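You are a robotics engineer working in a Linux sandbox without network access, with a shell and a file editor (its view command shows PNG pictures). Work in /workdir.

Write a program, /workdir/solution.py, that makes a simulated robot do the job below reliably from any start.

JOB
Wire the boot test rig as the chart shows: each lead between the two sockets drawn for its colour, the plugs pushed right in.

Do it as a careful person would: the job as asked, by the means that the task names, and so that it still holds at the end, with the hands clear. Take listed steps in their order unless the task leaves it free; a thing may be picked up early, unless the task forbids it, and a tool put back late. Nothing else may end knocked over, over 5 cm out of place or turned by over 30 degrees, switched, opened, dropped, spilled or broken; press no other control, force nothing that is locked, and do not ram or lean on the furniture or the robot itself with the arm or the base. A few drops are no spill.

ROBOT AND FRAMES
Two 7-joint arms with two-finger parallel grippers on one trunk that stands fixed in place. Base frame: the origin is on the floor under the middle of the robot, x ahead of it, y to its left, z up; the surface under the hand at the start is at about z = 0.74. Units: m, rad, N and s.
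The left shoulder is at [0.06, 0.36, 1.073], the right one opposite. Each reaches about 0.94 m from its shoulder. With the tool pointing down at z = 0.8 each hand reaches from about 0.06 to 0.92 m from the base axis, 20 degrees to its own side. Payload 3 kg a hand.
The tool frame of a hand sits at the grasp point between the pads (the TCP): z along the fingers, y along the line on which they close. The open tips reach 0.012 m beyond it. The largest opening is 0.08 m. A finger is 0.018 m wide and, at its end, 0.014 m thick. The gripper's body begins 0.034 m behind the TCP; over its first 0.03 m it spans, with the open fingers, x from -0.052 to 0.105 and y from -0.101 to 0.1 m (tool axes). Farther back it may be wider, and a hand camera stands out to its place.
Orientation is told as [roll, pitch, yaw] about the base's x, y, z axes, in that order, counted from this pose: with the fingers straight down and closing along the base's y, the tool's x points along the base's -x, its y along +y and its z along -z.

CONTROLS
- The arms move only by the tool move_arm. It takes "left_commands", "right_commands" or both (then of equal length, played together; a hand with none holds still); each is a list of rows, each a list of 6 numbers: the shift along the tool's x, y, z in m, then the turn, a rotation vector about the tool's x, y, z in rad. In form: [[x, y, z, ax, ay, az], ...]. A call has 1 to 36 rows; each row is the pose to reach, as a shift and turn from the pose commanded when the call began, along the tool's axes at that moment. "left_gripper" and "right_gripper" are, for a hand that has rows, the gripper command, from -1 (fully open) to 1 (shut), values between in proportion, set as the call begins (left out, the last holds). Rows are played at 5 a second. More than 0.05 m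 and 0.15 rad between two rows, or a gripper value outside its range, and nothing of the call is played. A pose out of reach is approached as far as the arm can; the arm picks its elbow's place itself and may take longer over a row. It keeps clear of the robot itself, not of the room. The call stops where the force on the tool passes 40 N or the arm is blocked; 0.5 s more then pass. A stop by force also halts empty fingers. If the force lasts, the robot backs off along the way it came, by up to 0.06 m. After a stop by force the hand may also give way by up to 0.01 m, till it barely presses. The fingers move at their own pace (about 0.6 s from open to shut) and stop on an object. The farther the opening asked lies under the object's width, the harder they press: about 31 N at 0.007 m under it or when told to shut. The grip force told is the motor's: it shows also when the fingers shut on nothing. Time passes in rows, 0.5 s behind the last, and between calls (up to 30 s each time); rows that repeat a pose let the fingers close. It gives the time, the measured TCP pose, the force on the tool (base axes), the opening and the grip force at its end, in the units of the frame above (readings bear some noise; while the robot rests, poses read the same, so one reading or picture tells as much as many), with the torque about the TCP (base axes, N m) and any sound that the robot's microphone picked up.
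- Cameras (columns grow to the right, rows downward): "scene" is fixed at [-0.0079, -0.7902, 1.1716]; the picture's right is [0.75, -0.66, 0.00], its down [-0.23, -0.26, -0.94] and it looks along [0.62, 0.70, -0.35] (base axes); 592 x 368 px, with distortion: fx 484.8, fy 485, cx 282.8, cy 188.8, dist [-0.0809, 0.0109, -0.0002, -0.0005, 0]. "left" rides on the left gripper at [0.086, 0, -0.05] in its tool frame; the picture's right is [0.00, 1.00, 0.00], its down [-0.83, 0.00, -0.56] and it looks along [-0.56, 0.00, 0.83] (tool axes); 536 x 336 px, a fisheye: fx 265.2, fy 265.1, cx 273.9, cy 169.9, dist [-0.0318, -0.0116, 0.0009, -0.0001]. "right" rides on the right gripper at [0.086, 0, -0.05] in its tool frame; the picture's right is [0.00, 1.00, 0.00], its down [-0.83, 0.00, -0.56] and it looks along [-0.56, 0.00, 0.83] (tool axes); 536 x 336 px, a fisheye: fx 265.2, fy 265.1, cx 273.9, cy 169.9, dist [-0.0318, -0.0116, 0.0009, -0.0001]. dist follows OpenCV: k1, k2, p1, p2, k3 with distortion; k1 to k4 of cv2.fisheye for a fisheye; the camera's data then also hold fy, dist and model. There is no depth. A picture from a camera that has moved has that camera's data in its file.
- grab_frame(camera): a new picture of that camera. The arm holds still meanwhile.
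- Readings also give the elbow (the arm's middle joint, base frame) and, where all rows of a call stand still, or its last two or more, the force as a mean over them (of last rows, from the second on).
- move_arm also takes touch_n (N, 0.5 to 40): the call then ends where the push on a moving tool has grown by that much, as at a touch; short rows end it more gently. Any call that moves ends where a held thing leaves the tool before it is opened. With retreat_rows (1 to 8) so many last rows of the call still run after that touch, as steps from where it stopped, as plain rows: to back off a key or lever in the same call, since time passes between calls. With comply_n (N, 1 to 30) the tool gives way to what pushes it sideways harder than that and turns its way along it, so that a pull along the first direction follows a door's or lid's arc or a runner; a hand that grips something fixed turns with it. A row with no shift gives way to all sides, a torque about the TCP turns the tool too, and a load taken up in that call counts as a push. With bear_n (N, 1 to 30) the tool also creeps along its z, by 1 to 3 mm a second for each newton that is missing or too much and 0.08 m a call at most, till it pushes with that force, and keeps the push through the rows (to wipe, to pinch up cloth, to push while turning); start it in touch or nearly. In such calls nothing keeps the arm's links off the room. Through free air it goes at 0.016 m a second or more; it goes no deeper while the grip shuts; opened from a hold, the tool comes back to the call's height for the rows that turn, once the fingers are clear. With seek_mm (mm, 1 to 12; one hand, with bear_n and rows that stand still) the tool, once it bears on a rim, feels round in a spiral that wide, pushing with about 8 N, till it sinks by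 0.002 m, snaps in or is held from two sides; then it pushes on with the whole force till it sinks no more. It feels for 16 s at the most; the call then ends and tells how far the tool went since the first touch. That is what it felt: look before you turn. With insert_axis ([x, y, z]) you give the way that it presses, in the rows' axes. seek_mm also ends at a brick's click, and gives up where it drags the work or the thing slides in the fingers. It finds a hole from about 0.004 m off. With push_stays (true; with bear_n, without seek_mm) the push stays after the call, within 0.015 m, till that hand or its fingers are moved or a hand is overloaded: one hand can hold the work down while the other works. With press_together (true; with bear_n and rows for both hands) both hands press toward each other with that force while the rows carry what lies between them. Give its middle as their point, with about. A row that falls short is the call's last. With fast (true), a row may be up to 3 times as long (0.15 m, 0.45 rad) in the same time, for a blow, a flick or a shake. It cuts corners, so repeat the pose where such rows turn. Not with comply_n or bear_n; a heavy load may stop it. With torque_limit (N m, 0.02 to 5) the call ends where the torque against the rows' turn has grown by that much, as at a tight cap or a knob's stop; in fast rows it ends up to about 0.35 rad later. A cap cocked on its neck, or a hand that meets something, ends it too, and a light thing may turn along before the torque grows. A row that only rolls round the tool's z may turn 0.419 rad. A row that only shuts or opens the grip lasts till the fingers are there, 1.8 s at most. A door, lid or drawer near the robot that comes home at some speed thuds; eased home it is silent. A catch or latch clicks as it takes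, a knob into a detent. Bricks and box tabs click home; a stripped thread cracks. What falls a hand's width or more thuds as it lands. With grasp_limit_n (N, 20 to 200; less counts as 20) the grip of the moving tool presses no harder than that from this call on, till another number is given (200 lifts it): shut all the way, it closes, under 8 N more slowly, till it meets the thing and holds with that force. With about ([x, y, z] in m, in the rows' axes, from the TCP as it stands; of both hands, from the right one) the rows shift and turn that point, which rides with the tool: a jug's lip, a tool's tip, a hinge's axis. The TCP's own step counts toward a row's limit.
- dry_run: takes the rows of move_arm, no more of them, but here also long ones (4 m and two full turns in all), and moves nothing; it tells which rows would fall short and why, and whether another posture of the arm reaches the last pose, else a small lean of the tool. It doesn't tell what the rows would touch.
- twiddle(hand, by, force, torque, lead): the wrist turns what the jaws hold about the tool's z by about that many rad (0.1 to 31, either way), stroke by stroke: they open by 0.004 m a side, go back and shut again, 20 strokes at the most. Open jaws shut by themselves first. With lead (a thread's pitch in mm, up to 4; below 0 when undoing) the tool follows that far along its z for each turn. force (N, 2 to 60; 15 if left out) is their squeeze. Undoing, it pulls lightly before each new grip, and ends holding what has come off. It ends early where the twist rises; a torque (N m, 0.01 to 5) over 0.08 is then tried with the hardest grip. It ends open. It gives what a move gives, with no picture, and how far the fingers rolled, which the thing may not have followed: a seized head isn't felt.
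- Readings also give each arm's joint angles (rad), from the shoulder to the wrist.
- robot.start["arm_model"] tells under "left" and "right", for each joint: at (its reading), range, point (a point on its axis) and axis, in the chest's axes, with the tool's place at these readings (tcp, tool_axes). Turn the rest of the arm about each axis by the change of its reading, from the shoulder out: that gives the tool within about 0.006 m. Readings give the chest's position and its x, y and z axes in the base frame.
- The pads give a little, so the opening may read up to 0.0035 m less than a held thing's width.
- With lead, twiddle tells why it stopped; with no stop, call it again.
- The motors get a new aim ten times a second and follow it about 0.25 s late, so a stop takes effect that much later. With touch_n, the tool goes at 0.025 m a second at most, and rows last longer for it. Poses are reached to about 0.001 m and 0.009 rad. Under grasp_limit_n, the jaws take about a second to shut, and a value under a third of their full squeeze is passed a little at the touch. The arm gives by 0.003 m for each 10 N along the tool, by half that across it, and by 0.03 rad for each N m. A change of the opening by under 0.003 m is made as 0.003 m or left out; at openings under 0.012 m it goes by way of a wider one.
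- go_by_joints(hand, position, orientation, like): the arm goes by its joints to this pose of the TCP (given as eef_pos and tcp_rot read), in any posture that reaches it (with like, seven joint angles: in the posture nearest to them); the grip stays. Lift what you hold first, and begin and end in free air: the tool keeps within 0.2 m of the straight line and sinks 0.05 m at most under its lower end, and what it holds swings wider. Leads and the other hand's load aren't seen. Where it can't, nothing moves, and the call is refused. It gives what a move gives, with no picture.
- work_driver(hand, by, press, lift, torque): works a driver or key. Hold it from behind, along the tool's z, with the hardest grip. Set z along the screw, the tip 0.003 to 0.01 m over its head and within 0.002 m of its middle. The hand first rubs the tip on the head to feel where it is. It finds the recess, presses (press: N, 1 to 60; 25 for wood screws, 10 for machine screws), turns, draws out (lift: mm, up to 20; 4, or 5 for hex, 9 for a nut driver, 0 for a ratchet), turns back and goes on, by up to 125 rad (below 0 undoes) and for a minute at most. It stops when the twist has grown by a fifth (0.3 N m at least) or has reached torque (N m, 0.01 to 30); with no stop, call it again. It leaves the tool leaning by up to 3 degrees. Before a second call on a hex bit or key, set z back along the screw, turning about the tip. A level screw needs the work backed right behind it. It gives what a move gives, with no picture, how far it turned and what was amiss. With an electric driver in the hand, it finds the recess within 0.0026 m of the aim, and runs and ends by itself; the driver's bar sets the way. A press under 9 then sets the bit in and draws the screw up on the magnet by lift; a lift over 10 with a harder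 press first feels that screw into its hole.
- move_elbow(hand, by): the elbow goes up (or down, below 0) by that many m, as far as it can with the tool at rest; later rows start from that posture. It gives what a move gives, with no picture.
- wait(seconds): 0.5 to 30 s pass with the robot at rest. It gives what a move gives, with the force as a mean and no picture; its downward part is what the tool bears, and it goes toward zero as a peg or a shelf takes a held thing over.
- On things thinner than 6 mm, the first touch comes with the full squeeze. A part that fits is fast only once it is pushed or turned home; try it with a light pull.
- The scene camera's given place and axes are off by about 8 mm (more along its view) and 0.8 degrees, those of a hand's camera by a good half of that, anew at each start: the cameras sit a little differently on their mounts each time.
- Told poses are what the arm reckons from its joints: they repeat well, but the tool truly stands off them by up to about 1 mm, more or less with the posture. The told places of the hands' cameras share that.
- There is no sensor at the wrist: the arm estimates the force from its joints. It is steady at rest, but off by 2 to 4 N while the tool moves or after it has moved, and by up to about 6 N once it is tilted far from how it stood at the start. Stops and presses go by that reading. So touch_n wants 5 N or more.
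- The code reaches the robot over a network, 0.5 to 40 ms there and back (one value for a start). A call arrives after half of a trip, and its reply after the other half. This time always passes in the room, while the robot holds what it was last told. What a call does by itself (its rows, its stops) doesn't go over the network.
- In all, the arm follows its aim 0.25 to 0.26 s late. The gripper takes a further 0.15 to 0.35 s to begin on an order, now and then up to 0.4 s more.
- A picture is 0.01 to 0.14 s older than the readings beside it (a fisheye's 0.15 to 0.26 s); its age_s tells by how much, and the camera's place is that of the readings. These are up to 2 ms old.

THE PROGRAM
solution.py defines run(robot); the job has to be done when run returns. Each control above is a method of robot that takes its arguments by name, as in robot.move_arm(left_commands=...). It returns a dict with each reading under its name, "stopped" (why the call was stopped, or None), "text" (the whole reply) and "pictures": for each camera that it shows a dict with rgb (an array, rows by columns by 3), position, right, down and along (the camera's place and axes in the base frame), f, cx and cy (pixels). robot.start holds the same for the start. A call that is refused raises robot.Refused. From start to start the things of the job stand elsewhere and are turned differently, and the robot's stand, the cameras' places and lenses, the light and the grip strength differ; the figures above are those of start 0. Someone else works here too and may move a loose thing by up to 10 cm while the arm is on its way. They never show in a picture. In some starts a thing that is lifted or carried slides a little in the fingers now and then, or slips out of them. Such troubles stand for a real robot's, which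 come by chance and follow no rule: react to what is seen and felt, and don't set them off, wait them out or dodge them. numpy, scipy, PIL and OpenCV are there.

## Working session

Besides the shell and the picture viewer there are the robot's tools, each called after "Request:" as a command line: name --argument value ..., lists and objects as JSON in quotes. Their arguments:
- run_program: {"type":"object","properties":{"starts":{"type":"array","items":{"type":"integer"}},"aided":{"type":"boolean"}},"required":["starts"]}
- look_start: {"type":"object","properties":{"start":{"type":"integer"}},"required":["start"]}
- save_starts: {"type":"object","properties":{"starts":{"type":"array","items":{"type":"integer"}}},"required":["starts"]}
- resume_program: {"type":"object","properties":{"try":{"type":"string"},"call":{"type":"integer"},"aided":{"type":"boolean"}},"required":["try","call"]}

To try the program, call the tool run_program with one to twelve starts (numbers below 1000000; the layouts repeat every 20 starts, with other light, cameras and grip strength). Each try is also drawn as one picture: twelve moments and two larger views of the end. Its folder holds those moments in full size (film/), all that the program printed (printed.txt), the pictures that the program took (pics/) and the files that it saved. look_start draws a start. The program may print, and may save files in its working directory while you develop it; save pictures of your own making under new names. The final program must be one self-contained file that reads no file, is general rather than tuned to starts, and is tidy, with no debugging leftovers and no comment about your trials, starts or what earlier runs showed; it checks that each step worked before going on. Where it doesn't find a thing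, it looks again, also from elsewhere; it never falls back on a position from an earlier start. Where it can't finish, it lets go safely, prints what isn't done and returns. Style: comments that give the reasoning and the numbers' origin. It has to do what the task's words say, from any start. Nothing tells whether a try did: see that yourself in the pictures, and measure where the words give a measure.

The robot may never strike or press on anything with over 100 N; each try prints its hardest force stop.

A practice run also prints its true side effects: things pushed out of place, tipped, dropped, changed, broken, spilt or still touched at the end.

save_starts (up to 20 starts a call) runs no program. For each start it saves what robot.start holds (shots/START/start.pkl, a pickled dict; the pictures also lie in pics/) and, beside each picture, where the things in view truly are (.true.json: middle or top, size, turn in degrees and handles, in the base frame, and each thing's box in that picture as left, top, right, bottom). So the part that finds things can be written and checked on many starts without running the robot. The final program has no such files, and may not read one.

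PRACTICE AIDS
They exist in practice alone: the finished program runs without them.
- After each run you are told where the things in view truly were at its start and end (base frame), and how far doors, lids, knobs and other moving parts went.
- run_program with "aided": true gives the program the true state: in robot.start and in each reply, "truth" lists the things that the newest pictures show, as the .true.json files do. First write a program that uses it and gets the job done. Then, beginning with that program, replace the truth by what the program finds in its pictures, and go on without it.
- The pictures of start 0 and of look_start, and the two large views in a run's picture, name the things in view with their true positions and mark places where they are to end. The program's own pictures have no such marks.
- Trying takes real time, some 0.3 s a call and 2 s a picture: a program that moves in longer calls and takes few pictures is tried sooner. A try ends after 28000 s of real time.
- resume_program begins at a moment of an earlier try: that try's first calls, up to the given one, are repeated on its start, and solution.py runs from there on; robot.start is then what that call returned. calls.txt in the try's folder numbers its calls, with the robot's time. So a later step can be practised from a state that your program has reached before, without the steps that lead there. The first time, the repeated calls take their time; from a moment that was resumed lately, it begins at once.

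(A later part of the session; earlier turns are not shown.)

```bash
cd /workdir && cat src/f_job.py
```

```text
# ----------------------------------------------------------------------------
# The job.
# ----------------------------------------------------------------------------

FLUSH = 0.002  # a plug that stands out less is home: twice the error of the measurement
DETENT = 0.0055  # a plug resists over its last 3.5 mm; the grip may be 2 mm off
PUSH_LIMIT = 35.0  # N: plugs take up to 25, friction adds to that, and the arm stops at 40
GLIDE_LIMIT = 12.0  # N before the detent, where only a wedged pin resists
GRIP_HOLDS = 18.0  # N; the pads slide along a plug from about 22
SIDE_GIVE = 0.00015  # m by which the arm gives to 1 N across the tool
RUBBING = 8.0  # N: a pin that runs free takes less
STALLS = 6  # so many steps without headway end a push
SLIDE = 0.04  # an instrument may slide back so far toward the rail: 1 cm under what the job allows
LOOP_HEIGHT = 0.25  # the middle of the longest wired lead reaches 0.2 m from the sockets
SURE = 0.8  # plugs in plain view score 0.9 to 1.2, doubled cables up to 0.75
NEARER_HAND = {"black": "left", "red": "right", "yellow": "left", "white": "right"}
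SUNK = 0.0018  # a light tap takes a pin 2.5 mm or more into its socket; on the rim, taps agree to 0.5 mm
# Taps, in mm to the left and up. A socket takes a pin that is 1.2 mm off, and the height is the less sure.
TAPS = ((4.5, 0), (0, 0), (0, 2), (0, -2), (-1.8, 1), (1.8, 1), (-1.8, -1), (1.8, -1), (0, 4), (0, -4),
        (-1.8, 3), (1.8, 3), (-1.8, -3), (1.8, -3), (-3.6, 0), (3.6, -2), (-3.6, -2), (0, -6), (0, 6))
DROOP = 0.0007  # by so much the arm sinks when it begins to push

# A loose plug with the two maps that show it, and the sockets that it may go to.
Sighting = namedtuple("Sighting", "overview bench plug sockets")


class Job:
    def __init__(self, robot):
        self.rig = Rig()
        self.hands = {side: Hand(robot, side, self.rig) for side in ("left", "right")}
        self.hand = self.hands["right"]
        self.pushed = set()  # the sockets whose plug has snapped in or stood a full push
        self.latched = set()  # the sockets whose plug has snapped in
        self.unplugged = []  # a socket for each time that its plug was taken out again
        self.home = set()  # the sockets whose plug was seen to sit flush
        self.slid = dict.fromkeys(CASES, 0.0)  # how far back the pushes have moved each instrument
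        self.tried = []  # (means, place) of each try at the present plug

    def use(self, hand):
        """One hand works at a time; the other waits aside."""
        if hand is not self.hand:
            self.hand.park()
            self.hand = hand

    # --- Looking -------------------------------------------------------------

    def find_instruments(self, names):
        """Searches from over the bench's middle, then from other sides; returns the pictures."""
        views, missing = [], list(names)
        for x, y in ((0.38, -0.03), (0.45, 0.10), (0.30, -0.18), (0.50, -0.10), (0.30, 0.15)):
            views.append(self.hand.look_from(np.array([x, y, 1.05]), 0.0, np.radians(12)))
            missing = [name for name in missing if not self.rig.search(views[-1], name)]
            if not missing:
                return views
        raise Setback(f"not found: {', '.join(missing)}")

    def calibrate(self, hand):
        """Pictures from above and from three sides tell the camera's turn from its shift."""
        self.use(hand)
        for _ in range(3):
            views = self.find_instruments(CASES)
            middle, yaw = self.rig.point("ammeter", -0.08 * hand.sign, SOCKET_HEIGHT), self.rig.front()[1]
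            views.append(hand.look_from(middle - 0.15 * heading(yaw) + 0.26 * UP, yaw, np.radians(-20)))
            for turn in (0.8, 0.0, -0.8):
                way = yaw + turn * hand.sign
                views.append(hand.look_from(middle - 0.15 * heading(way) + 0.16 * UP, way, np.radians(8)))
            if self.rig.calibrate(views, hand.mount) < 0.5:
                self.rig.learn_faces(views)
                return
            hand.mount[:] = 0
        raise Setback(f"the {hand.side} camera can't be calibrated")

    def overview(self):
        """Maps the bench from its front edge to the panels, and follows the instruments."""
        middle, yaw = self.rig.front()
        view = self.hand.look_from(middle + turned(yaw) @ [-0.23, 0.0, 0.35], yaw, np.radians(-10))
        for name in CASES:
            self.rig.follow(view, name)
        return BenchMap(view, self.rig, middle - 0.16 * heading(yaw), 0.24, 0.42)

    def close_view(self, point):
        """Maps the bench from straight over a point, where a thing's height does not shift it."""
        yaw = self.rig.front()[1]
        view = self.hand.look_from(point + turned(yaw) @ [-0.02, 0.0, 0.23], yaw, np.radians(-22))
        return BenchMap(view, self.rig, point, 0.18, 0.22)

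    def order(self):
        """The order of the leads, so that a wired one covers as little of the loose ones as may be.

        Yet a lead that lies on another goes before it, or it would be dragged off the bench.
        """
        overview = self.overview()

        def lies_on(light, dark):
            contacts = overview.contacts(light, dark)
            return len(contacts) and self.close_view(np.median(contacts, axis=0)).lies_on(light, dark)

        right = ["white", "red"] if lies_on("white", "red") else ["red", "white"]
        if lies_on("yellow", "black"):
            after_red = right.index("red") + 1
            return [*right[:after_red], "yellow", "black", *right[after_red:]]
        return ["black", *right, "yellow"]

    def sight_plugs(self, colour, count):
        """Looks closely at up to so many loose plugs in turn, first at the one farther from the panels."""
        overview = self.overview()
        plugs = overview.plugs(colour)
        middle, yaw = self.rig.front()
        for out, left in ((0.07, 0.0), (0.07, 0.17), (0.07, -0.17), (0.22, 0.3), (0.22, -0.3), (0.25, 0.0)):
            if plugs and plugs[0].score > SURE:
                break
            plugs = distinct(plugs + self.close_view(middle + turned(yaw) @ [-out, left, 0.0]).plugs(colour))
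        for rough in sorted(plugs[:count], key=lambda plug: (plug.score < SURE, plug.middle @ heading(yaw))):
            bench = self.close_view(rough.middle)
            near = [plug for plug in bench.plugs(colour) if np.linalg.norm(plug.middle - rough.middle) < 0.025]
            # A coil of cable may pass for a half hidden plug: after three vain tries, only a sure one counts.
            if near and (near[0].score > SURE or len(self.tried) < 3):
                others = [plug for plug in plugs[:count] if plug is not rough]
                yield Sighting(overview, bench, near[0], self.sockets_for(near[0], others))

    def sight_cable_ends(self, colour):
        """Looks closely at the places where a cable goes out of sight toward a loose plug."""
        overview = self.overview()
        for rough in overview.cable_ends(colour):
            bench = self.close_view(rough.cable[10])
            near = [end for end in bench.cable_ends(colour) if np.linalg.norm(end.middle - rough.middle) < 0.05]
            yield Sighting(overview, *((bench, near[0]) if near else (overview, rough)), self.unwired(colour))

    def sockets_for(self, plug, others):
        """The lead's empty sockets, the better one for this plug first."""
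        sockets = self.unwired(plug.colour)
        # The lead keeps its U: seen along the pins, the left plug goes to the left socket.
        if others and (others[0].middle - plug.middle) @ turned(plug.yaw)[:, 1] > 0:
            return sockets[::-1]
        return sockets

    def gap(self, socket, colour):
        """How far the plug stands out of this socket, or None.

        A cable may cross one line of sight, so there are three. They come
        from aside, so that a plug that lies under the socket doesn't count.
        """
        gaps = []
        for back, left in ((0.12, 0.05), (0.12, -0.05), (0.08, 0.03)):
            mouth, yaw = self.rig.mouth(socket)
            view = self.hand.look_from(mouth + turned(yaw) @ [-back, left * self.hand.sign, 0.17], yaw, np.radians(-5))
            self.follow(view, socket)
            gaps += {plug_gap(view, self.rig, socket, colour)} - {None}
            if gaps and (min(gaps) < FLUSH or socket not in self.pushed):
                break
        return min(gaps, default=None)

    def follow(self, view, socket):
        if not self.rig.follow(view, socket[0]):
            raise Setback(f"the {socket[0]} is not in sight")

    # --- Taking a plug -------------------------------------------------------

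    def reachable(self, plans):
        """The first plan whose first two poses a hand reaches, or None. That hand is then the one in use."""
        for hand in sorted(self.hands.values(), key=lambda hand: hand is not self.hand) if plans else ():
            self.use(hand)
            for plan in plans:
                if hand.reaches(*plan[:2]):
                    return plan
        return None

    def choose(self, means, plans, apart):
        """The same among the plans that begin so far from earlier tries, which would fail in the same way."""
        fresh = (plan for plan in plans
                 if all(means != tried or np.linalg.norm(plan[0][:2] - place) > apart for tried, place in self.tried))
        plan = self.reachable(list(islice(fresh, 6)))
        if plan:
            self.tried.append((means, plan[0][:2]))
        return plan

    def lower(self, pose, opening):
        """Brings the fingers down to a pose; slowly from the height at which the hand could meet something."""
        hand = self.hand
        pose = hand.wound(pose)
        hand.go(*hand.way_over(pose), rest=1, **hand.fingers(opening))
        hand.go(pose, step=CREEP, touch_n=TOUCH)

    def touch_down(self, pose, opening, height=-0.006):
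        """Sinks to this height, or till it feels the bench or a cable on it. Returns the height."""
        hand = self.hand
        self.lower(raised(pose, 0.014), opening)
        hand.move(hand.wound(raised(pose, height)), step=0.0012, touch_n=LIGHT_TOUCH)
        hand.ease(-UP)
        height = hand.pose()[2] - pose[2]
        if height > 0.0065:
            raise Setback("a finger came down on something thicker than a cable")
        return height

    def let_go(self, opening):
        """Opens the fingers and draws them up; wider if they are caught."""
        hand = self.hand
        for extra in (0.0, 0.015):
            hand.set_opening(min(opening + extra, FULL_OPENING))
            if not hand.move(hand.over(hand.pose()), step=CREEP, touch_n=SNAG):
                break
        self.withdraw()

    def withdraw(self):
        """Rises slowly till no wired lead could follow: one that hangs on a finger would drag the instruments.

        If one holds the hand back, moves along the jaws' line, each way in turn, strip it off.
        """
        hand = self.hand
        low = hand.pose()
        for left in (0.0, 0.08, -0.08, 0.16, -0.16):
            if left:
                hand.move(low, low + np.r_[left * turned(low[3])[:, 1], 0, 0], step=CREEP, touch_n=SNAG)
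            over = hand.over(hand.pose())
            high = np.r_[over[0] - 0.04, over[1], TABLE_Z + LOOP_HEIGHT, over[3:]]  # a stretched arm can't rise
            if hand.move(over, high, step=CREEP, touch_n=SNAG, **hand.fingers(FULL_OPENING)) in (None, OUT_OF_REACH):
                return
        hand.move(low, step=CREEP, touch_n=SNAG)
        raise Caught(f"a lead hangs on the {hand.side} hand")

    def lay_down(self, pose):
        """Lets go 4 mm over the bench, a cable's thickness. Slowly at the end: the plug may get under the fingers.

        The jaws open wide, since a cable that springs up between them would hang on the ledge over a pad.
        """
        hand = self.hand
        pose = hand.wound(pose)
        # A lead that has stopped the hand is not pulled any farther.
        if hand.reply["stopped"] or hand.move(*hand.way_over(pose), step=CREEP, touch_n=SNAG):
            pose = self.way_down(pose[2])
        if not hand.move(raised(pose, 0.018), step=CREEP, touch_n=SNAG):
            hand.move(raised(pose, 0.004), step=0.0015, touch_n=LIGHT_TOUCH)
        hand.ease(-UP)
        self.let_go(FULL_OPENING)

    def way_down(self, height):
        """Where a lead that holds the hand back can be laid: under it, or as far before that as the hand needs."""
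        pose, away = self.hand.pose(), np.r_[-heading(self.rig.front()[1]), 0, 0]
        pose[2] = height
        while self.rig.hand_clearance(pose, FULL_OPENING) < HAND_GAP:
            pose += 0.005 * away
        self.hand.move(raised(pose, max(self.hand.pose()[2] - height, 0.018)), step=CREEP, touch_n=SNAG)
        return pose

    def rake(self, sighting):
        """Draws a plug away from the panels if the hand has no room over it; says whether it did."""
        _, bench, plug, _ = sighting
        plan = grip_clearance(self.rig, plug) < HAND_GAP and self.choose("rake", rakes(bench, plug), 0.012)
        if not plan:
            return False
        hand, (start, end) = self.hand, plan
        self.touch_down(start, 0.0)
        stroke = raised(hand.pose(), 0.001)
        hand.move(stroke, stroke + end - start, step=CREEP, touch_n=TOUCH)
        # Away from the plug before rising, so as not to roll it.
        hand.move(advanced(raised(hand.pose(), 0.004), 0.004), step=0.01)
        self.let_go(0.0)
        return True

    def part(self, sighting):
        """Pushes a plug off another one that lies beside it; says whether it did."""
        _, bench, plug, _ = sighting
        plan = self.choose("part", partings(bench, plug), 0.004)
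        if not plan:
            return False
        hand, start = self.hand, self.hand.wound(plan[0])
        top = raised(start, SHAPES[plug.colour].height)
        self.lower(raised(top, 0.004), 0.0)
        hand.move(raised(top, -0.004), step=0.0012, touch_n=LIGHT_TOUCH)  # the groove takes 3 mm of the edge
        hand.move(raised(start + plan[1] - plan[0], 0.003), step=0.002, touch_n=TOUCH)
        self.let_go(0.0)
        return True

    def tow(self, sighting, pinches):
        """Pinches a plug or its cable and lays it down elsewhere; says whether it did."""
        overview, bench, plug, sockets = sighting
        plan = self.choose("tow", tows(overview, plug, sockets[0], pinches(bench, plug)), 0.03)
        if not plan:
            return False
        pinch, release, width = plan
        # A body is taken over the top of any cable beside it.
        self.touch_down(pinch, opening_for(width), CABLE_WIDTH + 0.0005 if width > CABLE_WIDTH else -0.006)
        if not 0.001 < self.hand.set_opening(0.0) < width + 0.0015:
            raise Setback("the fingers missed the lead, or caught another one too")
        self.lay_down(release)
        return True

    # --- Plugging in ---------------------------------------------------------
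< truncated lines 290-294 >
... return advanced(on_bench(mouth - UP * SHAPES[colour].height / 2, yaw, LEAN), -GRIP_BACK - back)

    def check_hold(self, colour):
        """The pads give 1 to 3.5 mm; a cable caught beside the plug, or a flat plug's roll, adds more."""
        if not -0.0035 < self.hand.reading("gripper_width") - SHAPES[colour].width < 0.0:
            raise Setback(f"the {colour} plug is not held properly")

    def short_of(self, socket, reach):
        """How far the TCP, which is home at reach from the panel, still has to go."""
        mouth, yaw = self.rig.mouth(socket)
        return (mouth - self.hand.pose()[:3]) @ heading(yaw) - reach

    def follow_slide(self, socket):
        """Follows an instrument that the hand is moving, and adds up how far back it has gone."""
        name = socket[0]
        before = self.rig.poses[name]
        self.rig.follow(self.hand.view(), name, sliding=True)
        self.slid[name] += (self.rig.poses[name] - before)[:2] @ heading(before[2])[:2]

    def press(self, socket, colour, reach):
        """Pushes the plug on till it snaps in; says whether it got as far as the detent.

        The arm sags sideways under a push, and that wedges a pin: so each step gives
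        way to the side load, and a pin that rubs all the same is twisted to and fro.
        """
        hand, stalls, aimed = self.hand, 0, self.rig.mouth(socket)[1]
        for _ in range(60):
            if self.short_of(socket, reach) < -0.001 and not hand.snapped:
                self.follow_slide(socket)
            short, (mouth, yaw) = self.short_of(socket, reach), self.rig.mouth(socket)
            push, left, up = hand.push(turned(yaw))
            # Still beyond home under a hard push: the fingers are sliding along the plug, toward the panel.
            if hand.snapped or stalls == STALLS or short < (-0.001 if push > GRIP_HOLDS else -0.005):
                break
            ahead = min(0.003, ((PUSH_LIMIT if short < DETENT else GLIDE_LIMIT) - push) * GIVE)
            # An instrument turns as it slides; the hand turns with it, by what exceeds the error of a sighting.
            turn = np.clip(yaw - aimed, -0.04, 0.04) if abs(yaw - aimed) > 0.02 else 0.0
            aimed += turn
            twist = SHAPES[colour].twist if push > RUBBING else 0.0
            if hand.shove(turned(yaw) @ [ahead, -SIDE_GIVE * left, -SIDE_GIVE * up], turn, twist, mouth):
                break
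            stalls = stalls + 1 if (stalls or ahead < 0.001) and self.short_of(socket, reach) > short - 0.0005 else 0
        hand.ease(heading(hand.pose()[3]))
        if hand.snapped or stalls == STALLS and self.short_of(socket, reach) < FLUSH:
            self.pushed.add(socket)
        if hand.snapped:
            self.latched.add(socket)
        return hand.snapped or self.short_of(socket, reach) < DETENT

    def draw_back(self, socket, colour, reach):
        """Returns an instrument that has slid far. A plug stiff enough to push it also holds enough to draw it."""
        hand, name = self.hand, socket[0]
        if self.slid[name] < SLIDE or not hand.snapped:
            return
        self.follow_slide(socket)
        reach += self.short_of(socket, reach)
        for _ in range(20):
            yaw = self.rig.mouth(socket)[1]
            push, left, up = hand.push(turned(yaw))
            if self.slid[name] < SLIDE / 2 or -push > GRIP_HOLDS:
                break
            hand.shove(turned(yaw) @ [-0.003, -SIDE_GIVE * left, -SIDE_GIVE * up])
            self.follow_slide(socket)
            if self.short_of(socket, reach) > FLUSH:  # the plug gave way instead
                hand.snapped = False
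                self.forget(socket)
                self.press(socket, colour, reach)
                return
        hand.ease(-heading(hand.pose()[3]))

    def back_out(self, socket, colour):
        """Draws a pin that has not latched out of its socket, twisting it in case it is wedged."""
        hand, (mouth, yaw) = self.hand, self.rig.mouth(socket)
        hand.shove(-0.02 * heading(yaw), twist=SHAPES[colour].twist, pivot=mouth)
        hand.move(advanced(hand.pose(), -0.02), step=CREEP)

    def feel_in(self, home, shape):
        """Taps round the aim till the pin goes in deeper than on the rim, which the first tap finds.

        Returns how much sooner than expected the pin met the rim, or None if it found no way in.
        """
        hand = self.hand
        waiting, depths = list(TAPS), {}
        while waiting:
            tap = waiting.pop(0)
            aim = home + np.r_[turned(home[3]) @ [0.0, *tap] / 1000, 0, 0]
            clear = advanced(aim, min(depths.values()) - 0.003 if depths else -shape.pin - 0.007)
            if depths:
                hand.go(advanced(hand.pose(), (clear - hand.pose())[:3] @ heading(home[3])), clear, step=0.004, rest=1)
            else:
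                hand.go(clear, step=CREEP, rest=1, touch_n=TOUCH)
            hand.move(advanced(aim, 0.003), step=0.001, touch_n=LIGHT_TOUCH)
            depths[tap] = (hand.pose() - home)[:3] @ heading(home[3])
            deepest = max(depths, key=depths.get)
            if hand.snapped or depths[tap] > min(depths.values()) + SUNK:
                on_rim = [depth for depth in depths.values() if depth < depths[tap]]
                return -shape.pin - np.median(on_rim) if on_rim else 0.0
            if depths[deepest] > min(depths.values()) + SUNK:
                del depths[deepest]
                waiting.insert(0, deepest)
        return None

    def level_pin(self, socket, home):
        """A socket found well over the aim shows a plug that lay nose down, tipped over its body's front edge."""
        pose, mouth = self.hand.pose(), self.rig.mouth(socket)[0]
        tilt = min((pose[2] - home[2] - 0.0005) / BANANA.pin, 0.2)  # at 0.25 the pin would lie on the bench
        if tilt > 0.09:  # less may be the error of the socket's height
            swung = mouth + Rotation.from_rotvec(-tilt * turned(pose[3])[:, 1]).apply(pose[:3] - mouth)
            self.hand.move(np.r_[swung, pose[3], pose[4] + tilt], step=0.001, touch_n=TOUCH)

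    def insert(self, socket, colour, low):
        """Carries a plug that sits so low in the fingers to its socket, and pushes it in."""
        hand, shape = self.hand, SHAPES[colour]
        hand.go(*hand.way_over(self.socket_pose(socket, colour, 0.08)), step=CREEP, touch_n=SNAG, rest=2)
        self.check_hold(colour)
        self.follow(hand.view(), socket)
        # A second look from near by, where the arm's error is that of the push.
        hand.go(hand.wound(raised(self.socket_pose(socket, colour, 0.045), 0.03)), step=0.015, rest=2)
        self.follow(hand.view(), socket)
        home = hand.wound(raised(self.socket_pose(socket, colour), low + DROOP))
        hand.go(advanced(home, -shape.pin - 0.015), step=CREEP, touch_n=TOUCH)
        self.check_hold(colour)
        hand.snapped = False
        sooner = self.feel_in(home, shape)
        if sooner is not None:
            self.level_pin(socket, home)
        if sooner is None or not self.press(socket, colour, GRIP_BACK + sooner):
            self.back_out(socket, colour)
            raise Setback(f"the {colour} plug did not go into its socket")
        self.draw_back(socket, colour, GRIP_BACK + sooner)
        self.rig.filled.add(socket)
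        self.let_go(opening_for(shape.width) + 0.003)

    def push_home(self, socket, colour, gap):
        """Shuts the fingers round the sleeve, where they bear on the body's shoulder and can't slide."""
        mouth, yaw = self.rig.mouth(socket)
        shape = SHAPES[colour]
        edge = tool_axes(yaw, LEAN) @ [-FINGER_WIDTH / 2, 0.0, FINGER_TIP]  # the tips' front edge
        sag = 0.4 * min(gap, 0.008)  # the tail of a plug that is part way in hangs down
        pose = np.r_[mouth - edge - heading(yaw) * (gap + shape.length + 0.002) - sag * UP, yaw, LEAN]
        if not self.reachable([(pose, advanced(pose, gap + 0.01))]):
            raise Setback(f"no hand reaches the {colour} plug")
        self.lower(pose, 0.024)
        self.hand.set_opening(0.0)
        self.hand.snapped = False
        self.press(socket, colour, edge @ heading(yaw) + shape.length)
        self.let_go(0.024)

    def unplug(self, socket, colour, gap):
        """Takes a plug that has not latched out of its socket, and lays it down."""
        self.unplugged.append(socket)
        rest = grip_pose(resting_place(self.overview(), colour, socket))
        grip = self.socket_pose(socket, colour, gap)
        if not self.reachable([(grip, rest)]):
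            raise Setback(f"no hand reaches the {colour} plug")
        self.lower(grip, opening_for(SHAPES[colour].width))
        self.hand.set_opening(0.0)
        self.back_out(socket, colour)
        self.lay_down(rest)

    def forget(self, socket):
        for sockets in (self.rig.filled, self.pushed, self.latched):
            sockets.discard(socket)

    def check_socket(self, socket, colour):
        """A plug is home if it has snapped in and looks flush.

        One that stands a full push without a snap may have a cable caught between it and the
        panel. It is plugged in anew, twice at the most; after that, it stays if it looks flush.
        """
        self.home.discard(socket)
        for pushes_left in (2, 1, 0):
            gap = self.gap(socket, colour)
            if gap is None:
                self.forget(socket)
                raise Setback(f"the {colour} plug is not in its socket")
            self.rig.filled.add(socket)
            flush = gap < FLUSH and socket in self.pushed
            if flush or not pushes_left:
                break
            self.push_home(socket, colour, max(gap, 0.0035))
        if socket not in self.latched and self.unplugged.count(socket) < 2:
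            self.unplug(socket, colour, gap)
            raise Setback(f"the {colour} plug did not snap in")
        if not flush:
            raise Setback(f"the {colour} plug stands out by {1000 * gap:.0f} mm")
        self.home.add(socket)

    def plug_in(self, sighting, room=ROOM):
        """Takes a plug from where it lies to a socket; says whether it could be gripped there."""
        overview, bench, plug, sockets = sighting
        colour = plug.colour
        plan = self.choose("grip", ((grip, self.socket_pose(socket, colour, -SLIDE), free, socket)
                                    for grip, free in grips(bench, plug, room) for socket in sockets), 0.012)
        if not plan:
            return False
        hand, (grip, _, free, socket) = self.hand, plan
        height = self.touch_down(grip, opening_for(SHAPES[colour].width))
        hand.set_opening(0.0)
        self.check_hold(colour)
        try:
            if free is not grip:
                hand.go(hand.pose() + free - grip, step=CREEP, touch_n=TOUCH)
            # Up to 2 mm, the height is the arm's error; beyond that, a finger stood on a cable.
            self.insert(socket, colour, height if height > 0.002 else 0.0)
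        except Setback:
            self.lay_down(grip_pose(resting_place(overview, colour, socket)))
            raise
        self.tried.clear()
        self.check_socket(socket, colour)
        return True

    def advance(self, colour):
        """One step toward wiring this lead; says whether there was any to take."""
        sockets = self.unwired(colour)
        for socket in self.rig.filled.intersection(sockets):
            self.check_socket(socket, colour)
            return True
        sightings = []
        for sighting in self.sight_plugs(colour, len(sockets)):
            if self.plug_in(sighting):
                return True
            sightings.append(sighting)
        from_under, by_body, by_neck, by_cable, by_any = (partial(self.tow, pinches=pinches) for pinches in (
            underpass_pinches, body_pinches, partial(cable_pinches, farthest=NECK), cable_pinches,
            partial(cable_pinches, room=0.0)))
        # A pinched cable may keep a kink, and any tow swings the lead's other plug about if that is loose.
        gentle = (from_under, by_body, by_neck, self.part)
        gentle = (self.rake, *gentle) if len(sockets) == 2 else (*gentle, self.rake)
        # The last two put up with a finger that comes down on another cable.
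        rough = (by_cable, partial(self.plug_in, room=0.0), by_any)
        return (any(step(sighting) for means in (gentle, rough) for sighting in sightings for step in means)
                or any(self.tow(sighting, pinches=blind_pinches) for sighting in self.sight_cable_ends(colour)))

    def recover(self):
        """Lets go of anything and rises, so that the next step starts afresh."""
        if self.hand.pose()[2] < TABLE_Z + TRAVEL_HEIGHT - 0.005:
            self.let_go(0.025)

    def attempt(self, step, *arguments):
        """What the step returns; True after a setback, since another try may help."""
        try:
            return step(*arguments)
        except (Setback, self.hand.robot.Refused) as setback:
            print(f"Trying again: {setback}")
            self.recover()
            return True

    def unwired(self, colour):
        return [socket for socket in CHART[colour] if socket not in self.home]

    def wire_lead(self, colour):
        """Up to ten steps. If there seems to be none to take, it looks once more."""
        self.tried.clear()
        for step in range(10):
            if not self.unwired(colour):
                return
            if step == 0:
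                self.use(self.hands[NEARER_HAND[colour]])
            if not any(self.attempt(self.advance, colour) for _ in range(2)):
                return

    def wire(self):
        for hand in self.hands.values():
            self.calibrate(hand)
        order = self.order()
        # A lead that resists is left for the next round: by then the others lie differently.
        for _ in range(3):
            for colour in order:
                self.wire_lead(colour)
            # Work on one lead may have loosened another.
            for colour, sockets in CHART.items():
                for socket in self.rig.filled.intersection(sockets):
                    self.attempt(self.check_socket, socket, colour)
            if not any(map(self.unwired, CHART)):
                return

    def finish(self):
        """Does as much of the job as can be done, and takes the hand away."""
        try:
            self.wire()
        except (Setback, self.hand.robot.Refused) as setback:
            print(f"Giving up: {setback}")
            self.recover()
        self.hand.park()


def run(robot):
    job = Job(robot)
    try:
        job.finish()
    except Caught as caught:
        print(f"Stopping with the jaws open: {caught}")
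    missing = [f"{colour} into {' '.join(socket)}" for colour, sockets in CHART.items()
               for socket in sockets if socket not in job.home & job.latched]
    print("Not done: " + ", ".join(missing) if missing else "All eight plugs are home.")
```

```bash
cd /workdir && cat src/d_hand.py && cat dev/mk.sh dev/sum.sh dev/brief.sh dev/res.py dev/hook.py
```

```text
# ----------------------------------------------------------------------------
# The arms. A pose is (x, y, z, yaw, lean) of the TCP.
# ----------------------------------------------------------------------------

TRAVEL_HEIGHT = 0.135  # of the TCP: all of the hand then passes 2 cm over the supply
TOUCH = 10.0  # N; the force reading is up to 6 N off in a moving, tilted hand
LIGHT_TOUCH = 6.0  # N; enough at 5 mm/s, and too little to slide an instrument
SNAG = 8.0  # N on a carried lead: more than the reading drifts, less than drags an instrument
CREEP = 0.005  # m a row: the 0.025 m/s that a call with touch_n goes at most
GIVE = 0.00035  # m by which the arm gives to 1 N along a plug or the fingers
OUT_OF_REACH = "out of reach"


def raised(pose, by):
    return pose + [0, 0, by, 0, 0]


def advanced(pose, by):
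    return pose + np.r_[by * heading(pose[3]), 0, 0]


class Hand:
    """One arm, its gripper and its camera."""

    def __init__(self, robot, side, rig):
        self.robot, self.side, self.rig = robot, side, rig
        self.sign = 1 if side == "left" else -1
        self.mount = np.zeros(6)
        self.reply = robot.start
        self.yaw = 0.0  # counted on through whole turns, as the wrist winds up
        self.snapped = False

    def reading(self, name):
        return np.array(self.reply[f"{self.side}_{name}"])

    def axes(self):
        return Rotation.from_euler("xyz", self.reading("tcp_rot")).as_matrix() @ tool_axes(0, 0)

    def pose(self):
        _, left, fingers = self.axes().T
        yaw = self.yaw + wrapped(np.arctan2(-left[0], left[1]) - self.yaw)
        return np.r_[self.reading("eef_pos"), yaw, np.arctan2(fingers @ heading(yaw), -fingers[2])]

    def wound(self, pose):
        """The same pose, its yaw nearest to the middle of the wrist's range."""
        middle = np.arctan2(pose[1] - 0.36 * self.sign, pose[0] - 0.06) - self.sign * np.pi / 4
        return np.r_[pose[:3], middle + wrapped(pose[3] - middle), pose[4]]

    def track(self, goals, step, turn):
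        """(place, axes, yaw) for each row from the measured pose through the goals."""
        now = self.pose()
        roll = Rotation.from_matrix(tool_axes(*now[3:]).T @ self.axes()).as_rotvec()
        track = []
        for goal in goals:
            way = goal - now
            angle = np.linalg.norm(way[3:]) + np.linalg.norm(roll)
            count = 1 + int(max(np.linalg.norm(way[:3]) / step, angle / turn))
            for share in np.arange(1, count + 1) / count:
                pose = now + share * way
                axes = tool_axes(*pose[3:]) @ Rotation.from_rotvec((1 - share) * roll).as_matrix()
                track.append((pose[:3], axes, pose[3]))
            now, roll = goal, np.zeros(3)
        return track

    def rows(self, track, place, axes):
        """The track as rows of move_arm; turns are counted on beyond half a turn."""
        rows, last = [], np.zeros(3)
        for to, turned_to, _ in track:
            turn = Rotation.from_matrix(axes.T @ turned_to).as_rotvec()
            long_way = turn * (1 - 2 * np.pi / max(np.linalg.norm(turn), 1e-6))
            last = min(turn, long_way, key=lambda turn: np.linalg.norm(turn - last))
            rows.append(np.r_[(to - place) @ axes, last].tolist())
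        return {f"{self.side}_commands": rows}

    def play(self, **arguments):
        """One call of move_arm; returns why it stopped, or None."""
        self.reply = self.robot.move_arm(**arguments)
        self.snapped |= "snap" in str(self.reply.get("heard"))
        return self.reply["stopped"]

    def move(self, *goals, step=0.04, rest=0, **options):
        """Goes through the goals and rests so many rows; returns why it stopped, or None."""
        track = self.track(goals, step, 3 * step if step > 0.03 else 0.1)
        track += track[-1:] * rest
        place, axes = self.reading("eef_pos"), self.axes()
        while track:
            size = 36 if abs(track[:36][-1][2] - self.yaw) < 2.5 else 20  # a call turns by less than half a turn
            part, track = track[:size], track[size:]
            stopped = self.play(**self.rows(part, place, axes), **options)
            place, axes, self.yaw = part[-1]
            if not stopped and np.linalg.norm(self.reading("eef_pos") - place) > 0.012:
                stopped = OUT_OF_REACH
            if stopped:
                return stopped
        return None

    def go(self, *goals, **options):
        stopped = self.move(*goals, **options)
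        if stopped:
            raise Setback(f"the {self.side} hand stopped: {stopped}")

    def hold_still(self, rows, **options):
        return self.play(**{f"{self.side}_commands": [[0.0] * 6] * rows}, **options)

    def can_twist(self, angle):
        """Whether the end of the hand that sinks in this twist round its heading stays 5 mm off the instruments."""
        pose, points = self.pose(), HAND_POINTS @ self.axes().T
        twisted = Rotation.from_rotvec(angle * heading(pose[3])).apply(points)
        sinking = twisted[twisted[:, 2] < points[:, 2] - 0.0025]
        return not len(sinking) or self.rig.clearance(pose[:3] + sinking) > 0.005

    def shove(self, shift, turn=0.0, twist=0.0, pivot=None):
        """Shifts the commanded pose, so that a push that is on stays on.

        About the pivot, the hand meanwhile turns, and twists out and back twice: once each way if there is room.
        """
        pose, axes = self.pose(), self.axes()
        twists = [angle for angle in (twist, -twist) if angle and self.can_twist(angle)]
        shares = np.linspace(0.0, 1.0, 9 if twists else 3)[1:, None]
        turns = shares * turn * UP
        if twists:
            turns += np.where(shares < 0.5, twists[0], twists[-1]) * abs(np.sin(2 * np.pi * shares)) * heading(pose[3])
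        shifts = shares * shift + (0.0 if pivot is None else np.cross(turns, pose[:3] - pivot))
        return self.play(**{f"{self.side}_commands": np.c_[shifts @ axes, turns @ axes].tolist()})

    def push(self, way):
        """The force with which the hand pushes that way."""
        return -self.reading("wrist_force") @ way

    def ease(self, way):
        """Takes back a push, all but the 3 N that the reading may be off, so that the hand won't spring."""
        if self.push(way) > 5.0:
            self.shove(-way * (self.push(way) - 3.0) * GIVE)

    def fingers(self, opening):
        """The argument of move_arm for this opening."""
        return {f"{self.side}_gripper": float(1 - 2 * opening / FULL_OPENING)}

    def set_opening(self, opening):
        """Moves the fingers, which take up to 1.3 s, and returns their opening."""
        self.hold_still(4, **self.fingers(opening))
        return float(self.reading("gripper_width"))

    def over(self, pose):
        """The pose, raised to the travelling height if it is lower."""
        return raised(pose, max(0.0, TABLE_Z + TRAVEL_HEIGHT - pose[2]))

    def way_over(self, goal):
        """Straight up, which is always clear, and across to over the goal."""
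        return [self.over(self.pose()), self.over(self.wound(goal))]

    def reaches(self, *goals):
        """Whether the arm gets to each of these poses in turn, by way of the travelling height."""
        way = [self.over(self.pose())]
        for goal in map(self.wound, goals):
            way += [self.over(goal), goal, self.over(goal)]
        rows = self.rows(self.track(way[:-1], 0.3, 0.9), self.reading("eef_pos"), self.axes())
        try:
            return "every row is in reach" in self.robot.dry_run(**rows)["text"]
        except self.robot.Refused:
            return False

    def view(self):
        reply = self.robot.grab_frame(camera=self.side)
        self.snapped |= "snap" in str(reply.get("heard"))
        return View(reply["pictures"][self.side], self.mount, float(self.reading("gripper_width")))

    def look_from(self, camera, yaw, lean):
        """A picture from there, or from as near as the arm gets. Two rows of rest outlast its age."""
        goal = np.r_[camera - tool_axes(yaw, lean) @ CAMERA, yaw, lean]
        if self.move(*self.way_over(goal), rest=2, **self.fingers(FULL_OPENING)):
            self.hold_still(2)
        return self.view()

    def park(self):
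        """Goes aside, and into a middling posture: the elbow wanders during long work."""
        aside = np.array([0.38, 0.6 * self.sign, 1.03, 0.0, 0.0])
        while np.linalg.norm(aside[:2] - self.robot.start["pictures"]["scene"]["position"][:2]) < 0.2:
            aside[1] -= 0.01 * self.sign  # twice the hand's half width from the scene camera
        self.move(self.over(self.pose()))
        # Toward the trunk first: a stretched arm can't rise.
        self.move(self.pose() + [min(0.0, 0.5 - self.pose()[0]), 0, 0, 0, 0], aside)
        if max(abs(self.reading("joint angles")[[2, 4]])) > 0.7:
            try:
                self.reply = self.robot.go_by_joints(hand=self.side, position=aside[:3].tolist(), orientation=[0.0] * 3,
                                                     like=[-0.6, -0.4, 0.0, 2.6, 0.0, 1.0, -0.6])
                self.yaw = 0.0
            except self.robot.Refused:
                pass
#!/bin/bash
# mk.sh [final]
cd /workdir; python - "$@" <<'P'
import glob,sys
s='\n'.join(open(f).read().rstrip('\n')+'\n' for f in sorted(glob.glob('src/*.py')))
if 'final' not in sys.argv: s+=open('dev/hook.py').read()
open('solution.py','w').write(s); compile(s,'s','exec')
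P
wc -l solution.py
#!/bin/bash
# sum.sh NNN
cd /workdir
grep -h "PRINT Trying" runs/$1_*/log.txt | sed -E 's/in row [0-9]+//; s/(black|red|yellow|white|left hand|right hand)/X/g' | cut -c21-110 | sort | uniq -c | sort -rn
for d in runs/$1_*; do echo -n "$(basename $d) snaps $(grep -c 'HEARD.*snap' $d/log.txt) $(grep HEARD $d/log.txt | grep -v snap | sed 's/.*HEARD//' | cut -c1-20| tr '\n' ' '): "; grep -E "^(PLUG_IN|RAKE|PART|TOW|PUSH_HOME|PRINT Trying|WAY_DOWN)" $d/log.txt | sed -E 's/^PRINT.*/*/; s/^WAY.*/~/; s/^PUSH.*/P/; s/^PLUG_IN <(.)[^>]*>.* 0\.0 .*/\U\1!/; s/^PLUG_IN <(.).*/\U\1/; s/^RAKE <(.).*/\1k/; s/^PART <(.).*/\1p/; s/^TOW <(.).*underpass.*/\1u/; s/^TOW <(.).*body.*/\1b/; s/^TOW <(.).*farthest.*/\1n/; s/^TOW <(.).*blind.*/\1h/; s/^TOW <(.).*room.*/\1a/; s/^TOW <(.).*/\1c/' | tr '\n' ' '; echo; done
#!/bin/bash
# brief.sh dir [from to]
grep -E "^(PRINT|PLUG_IN|RAKE|PART|TOW|WAY_DOWN|FETCH|PUSH_HOME|END|REFUSED|  gap|  felt F)|HEARD|follow.*False|STOP.*(passed|blocked|left the|seek|sank|felt)" $1/log.txt | sed -E 's/p\[.*F\[[^]]*\]//; s/stopped in row//; s/the force on the tool passed its limit at/LIMIT/; s/\(the readings.*//; s/ err [^>]*>/>/; s/PRINT Trying again:/!/; s/ \(\(.*\)\)//; s/ 0\.001 / /; s/the force on the tool changed.*/touch/; s/_pinches//; s/..farthest.: 0.07./neck/; s/ 0\.0(04|12|16)0$//' | awk '/^  gap/{split($0,a,"-> "); v=a[2]+0; if(a[2]!~/^None/ && v<0.002)next} /HEARD snap/{printf " +snap@%s",$2; next} {printf "\n%s",substr($0,1,100)} END{print ""}' | sed -n "${2:-1},${3:-50}p"

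def _restore(robot,f):
    d=_pk.load(open(f,'rb')); job=Job(robot); job.rig.__dict__.update(d['rig']); job.rig.faces={n:Face(*f) for n,f in job.rig.faces.items()}
    job.hand=job.hands[d['cam']]; job.hand.mount[:]=d['mount']; return job
def _resume(robot,f):
    import glob,os
    job=_restore(robot,f); job.home=set(job.rig.filled); job.pushed=set(job.rig.filled); job.latched=set(job.rig.filled)
    for s,h in job.hands.items(): h.mount[:]=_pk.load(open(sorted(glob.glob(os.path.dirname(f)+f'/s*_{s}_overview.pkl'))[0],'rb'))['mount']
    robot.start.setdefault('pictures',{}).setdefault('scene',{'position':[0,-.79,1.2]}); return job
def _fresh(robot,done,sides=('right','left')):
    robot.start.setdefault('pictures',{}).setdefault('scene',{'position':[0,-.79,1.2]}); job=Job(robot); job.hand=job.hands[sides[0]]
    for s in sides: job.calibrate(job.hands[s])
    for S in (job.rig.filled,job.home,job.pushed,job.latched): S.update(s for c in done for s in CHART[c])
    return job

# ================= dev hooks =================
import pickle as _pk, traceback as _tb, time as _tm, builtins as _bi
_LOG=open('log.txt','w')
def log(*a): _bi.print(*a,file=_LOG,flush=True)
def print(*a): log('PRINT',*a); _bi.print(*a) if not str(a[0]).startswith('Trying') else None
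_NM={'bench supply':'supply','ammeter':'ammeter','boot dock':'dock'}
class _P:
    def __init__(s,r): s.r=r; s.start=r.start; s.Refused=r.Refused; s.n=0; s.k=0; s.truth=[]; s.t=0; s.tag=''
    def __getattr__(s,name):
        def f(**k):
            s.k+=1
            if s.t>_CAP: raise RuntimeError('dev time cap')
            try: o=getattr(s.r,name)(**k)
            except s.r.Refused as e: log('REFUSED',name,e); raise
            if name=='grab_frame':
                c=k['camera']; s.truth=o.get('truth',[]); j=_J[0]
                fn=f's{s.n:03d}_{c}_{s.tag}'; s.n+=1
                _pk.dump(dict(pic=o['pictures'][c],truth=s.truth,cam=c,mount=j.hands[c].mount.copy(),rig={k:({n:tuple(f) for n,f in v.items()} if k=='faces' else v) for k,v in j.rig.__dict__.items()},last={k:v for k,v in j.hands[c].reply.items() if k!='pictures'}),open(fn+'.pkl','wb')); log(f'  #{s.k} PIC',fn)
                if s.tag=='insert':
                    p=j.hand.pose()
                    for t in s.truth:
                        if 'plug' in t['name'] and np.linalg.norm(t['centre']-p[:3])<0.03: log('  inhand',np.round((t['centre']-p[:3])@turned(p[3])*1000-([6.5,0,-10.7] if 'white' in t['name'] else [9.5,0,-8.7]),1),t['tilt'])
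            elif name=='dry_run':
                if 'every' not in o['text']: log('  dry',o['text'][:130])
            else:
                h=k.get('hand') or('left' if 'left_commands' in k else 'right'); s.t=o['time']
                ex={a:(round(float(b),2) if isinstance(b,float) else b) for a,b in k.items() if 'commands' not in a and a not in('insert_axis','like','position','orientation')}
                log(f"  #{s.k} {s.t:.1f} {h[0]} n{len(k.get(h+'_commands',[]))} {ex or ''} p{o[h+'_eef_pos']} r{np.round(o[h+'_tcp_rot'],2).tolist()} F{o[h+'_wrist_force']} T{o[h+'_torque']} w{o[h+'_gripper_width']} {'HEARD '+str(o['heard']) if o.get('heard') else ''} {('STOP '+o['stopped'].split('; the comm')[0].replace('the force on the tool changed by as much as was asked','touch').replace('stopped in row ','').replace(' hand)',')')) if o['stopped'] else ''}")
            return o
        return f
_CAP=2600; _J=[None]; _R=[None]
def _fmt(x):
    if isinstance(x,Plug): return f'<{x.colour} {np.round(x.middle[:2],3).tolist()} {np.degrees(x.yaw):.0f} s{x.score:.2f} n{0 if x.cable is None else len(x.cable)}{_err(x)}>'
    if isinstance(x,Hand): return x.side
    if isinstance(x,(BenchMap,View,Rig)): return ''
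    if isinstance(x,np.ndarray): return str(np.round(x,3).tolist())
    if isinstance(x,(list,tuple)): return '('+' '.join(map(_fmt,x))+')'
    if isinstance(x,(float,np.floating)): return f'{x:.4f}'
    return str(x)
def _err(p):
    T=[t for t in _R[0].truth if t['name'].startswith(p.colour) and 'plug' in t['name']]
    if not T or p.cable is None: return ''
    t=min(T,key=lambda t:np.linalg.norm(t['centre']-p.middle)); d=(t['centre']-p.middle)@turned(p.yaw)*1000-[0 if p.colour=='white' else 3.5,0,0]
    return f" err {d[0]:.1f} {d[1]:.1f} z{d[2]:.1f} {(np.degrees(p.yaw)-t['yaw'])%180-90:.0f}d t{t['tilt']}"
def _tpose(n):
    for t in _R[0].truth:
        if _NM.get(t['name'])==n: a=np.radians(t['yaw']+90); return np.r_[(np.array(t['centre'])-0.08*heading(a))[:2],a]
def _wrap(o,name,pre=True,post=False,tag=False,extra=None):
    f=getattr(o,name) if not isinstance(o,dict) else o[name]
    def g(*a,**k):
        if pre: log(name.upper(),*[_fmt(x) for x in a[1:]])
        if tag: _R[0].tag=name
        r=f(*a,**k)
        if post: log(' ',name,*([] if pre else [_fmt(x) for x in a[1:]]),'->',_fmt(r),extra(a,r) if extra else '')
        return r
    if isinstance(o,dict): o[name]=g
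    else: setattr(o,name,g)
def _fe(a,r):
    rig,n=a[0],a[2]; t=_tpose(n)
    if t is None or n not in rig.poses: return f'{_LK[0]:.2f} dz {(rig.levels.get(n,0.74)-0.74)*1000:.1f}'
    d=np.r_[(t-rig.poses[n])[:2],0]@turned(t[2])*1000
    return f'{_LK[0]:.2f} dz {(rig.levels.get(n,0.74)-0.74)*1000:.1f} err {d[0]:.1f} {d[1]:.1f} {np.degrees(t[2]-rig.poses[n][2]):.1f}d'
def _ge(a,r):
    j,so,c=a; t=_tpose(so[0]); T=[t for t in _R[0].truth if t['name'].startswith(c) and 'plug' in t['name']]
    if t is None or not T: return ''
    m=panel_points(t,0.74,CASES[so[0]].marks[so[1]].right,0.034); p=min(T,key=lambda t:np.linalg.norm(t['centre']-m))
    return 'true '+str(np.round((m-p['centre'])@turned(t[2])*1000-[14.5 if c=='white' else 11.5,0,0],1).tolist())
for _n in('calibrate','overview','close_view','insert'): _wrap(Job,_n,tag=True)
for _n in('advance','push_home','lay_down','touch_down'): _wrap(Job,_n)
_wrap(Job,'press',post=True,tag=True)
def _tac(name):
    f=getattr(Job,name)
    def g(j,s,**k):
        ks=' '.join(str(v) if isinstance(v,float) else getattr(v,'__name__',None) or str(v.keywords) for v in k.values())
        _TAG[0]=f"{name.upper()} {_fmt(s.plug)} {_fmt(s.sockets)} {ks}"
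        r=f(j,s,**k)
        if not r: log('  no',name,_fmt(s.plug),ks,'clear %.3f room %.3f'%(grip_clearance(j.rig,s.plug),room_at(s.bench,s.plug,pinch_ground(SHAPES[s.plug.colour].width))))
        return r
    setattr(Job,name,g)
_TAG=['']
for _n in('plug_in','rake','tow','part'): _tac(_n)
_ch=Job.choose
def _nch(j,means,*a):
    r=_ch(j,means,*a)
    if r: log('FETCH '+_fmt(r[0][:2]) if means=='haul' else _TAG[0],j.hand.side,_fmt(r[3])+(' back' if r[2] is not r[0] else '') if len(r)>3 else '')
    elif means=='haul': log('FETCH none')
    return r
Job.choose=_nch
_wrap(Job,'gap',pre=False,post=True,tag=True,extra=_ge)
_wrap(globals(),'plug_gap',pre=False,post=True)
_oo=Job.order
def _no(j): r=_oo(j); log('PRINT order',*r); return r
Job.order=_no
_wrap(Job,'way_down'); _wrap(Job,'withdraw'); _wrap(Job,'draw_back',pre=False,post=True,extra=lambda a,r:_fmt(list(a[0].slid.values())))
for _n in('follow','search'): _wrap(Rig,_n,pre=False,post=True,extra=_fe)
_wrap(Rig,'calibrate',pre=False,post=True)
_LK=[0]; _ff=Rig._fit_face
def _nf(*a): r=_ff(*a); _LK[0]=r[0]; return r
Rig._fit_face=_nf
_fi=Job.feel_in
def _nfi(j,home,shape):
    log('FEEL_IN',_fmt(home)); h=j.hand; r=_fi(j,home,shape); log('  felt',r is not None,np.round((h.pose()-home)[:3]@turned(home[3])*1000+[shape.pin*1000,0,0],1)); return r
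Job.feel_in=_nfi
_oi=Job.__init__
def _ni(s,r): _oi(s,r); _J[0]=s
Job.__init__=_ni
_run=run
def run(robot):
    _R[0]=_P(robot); t0=_tm.process_time()
    try: _run(_R[0])
    except Exception: log(_tb.format_exc()); _bi.print(_tb.format_exc()[-60:])
    log('END sim',_R[0].t,'calls',_R[0].k,'cpu',round(_tm.process_time()-t0))
```

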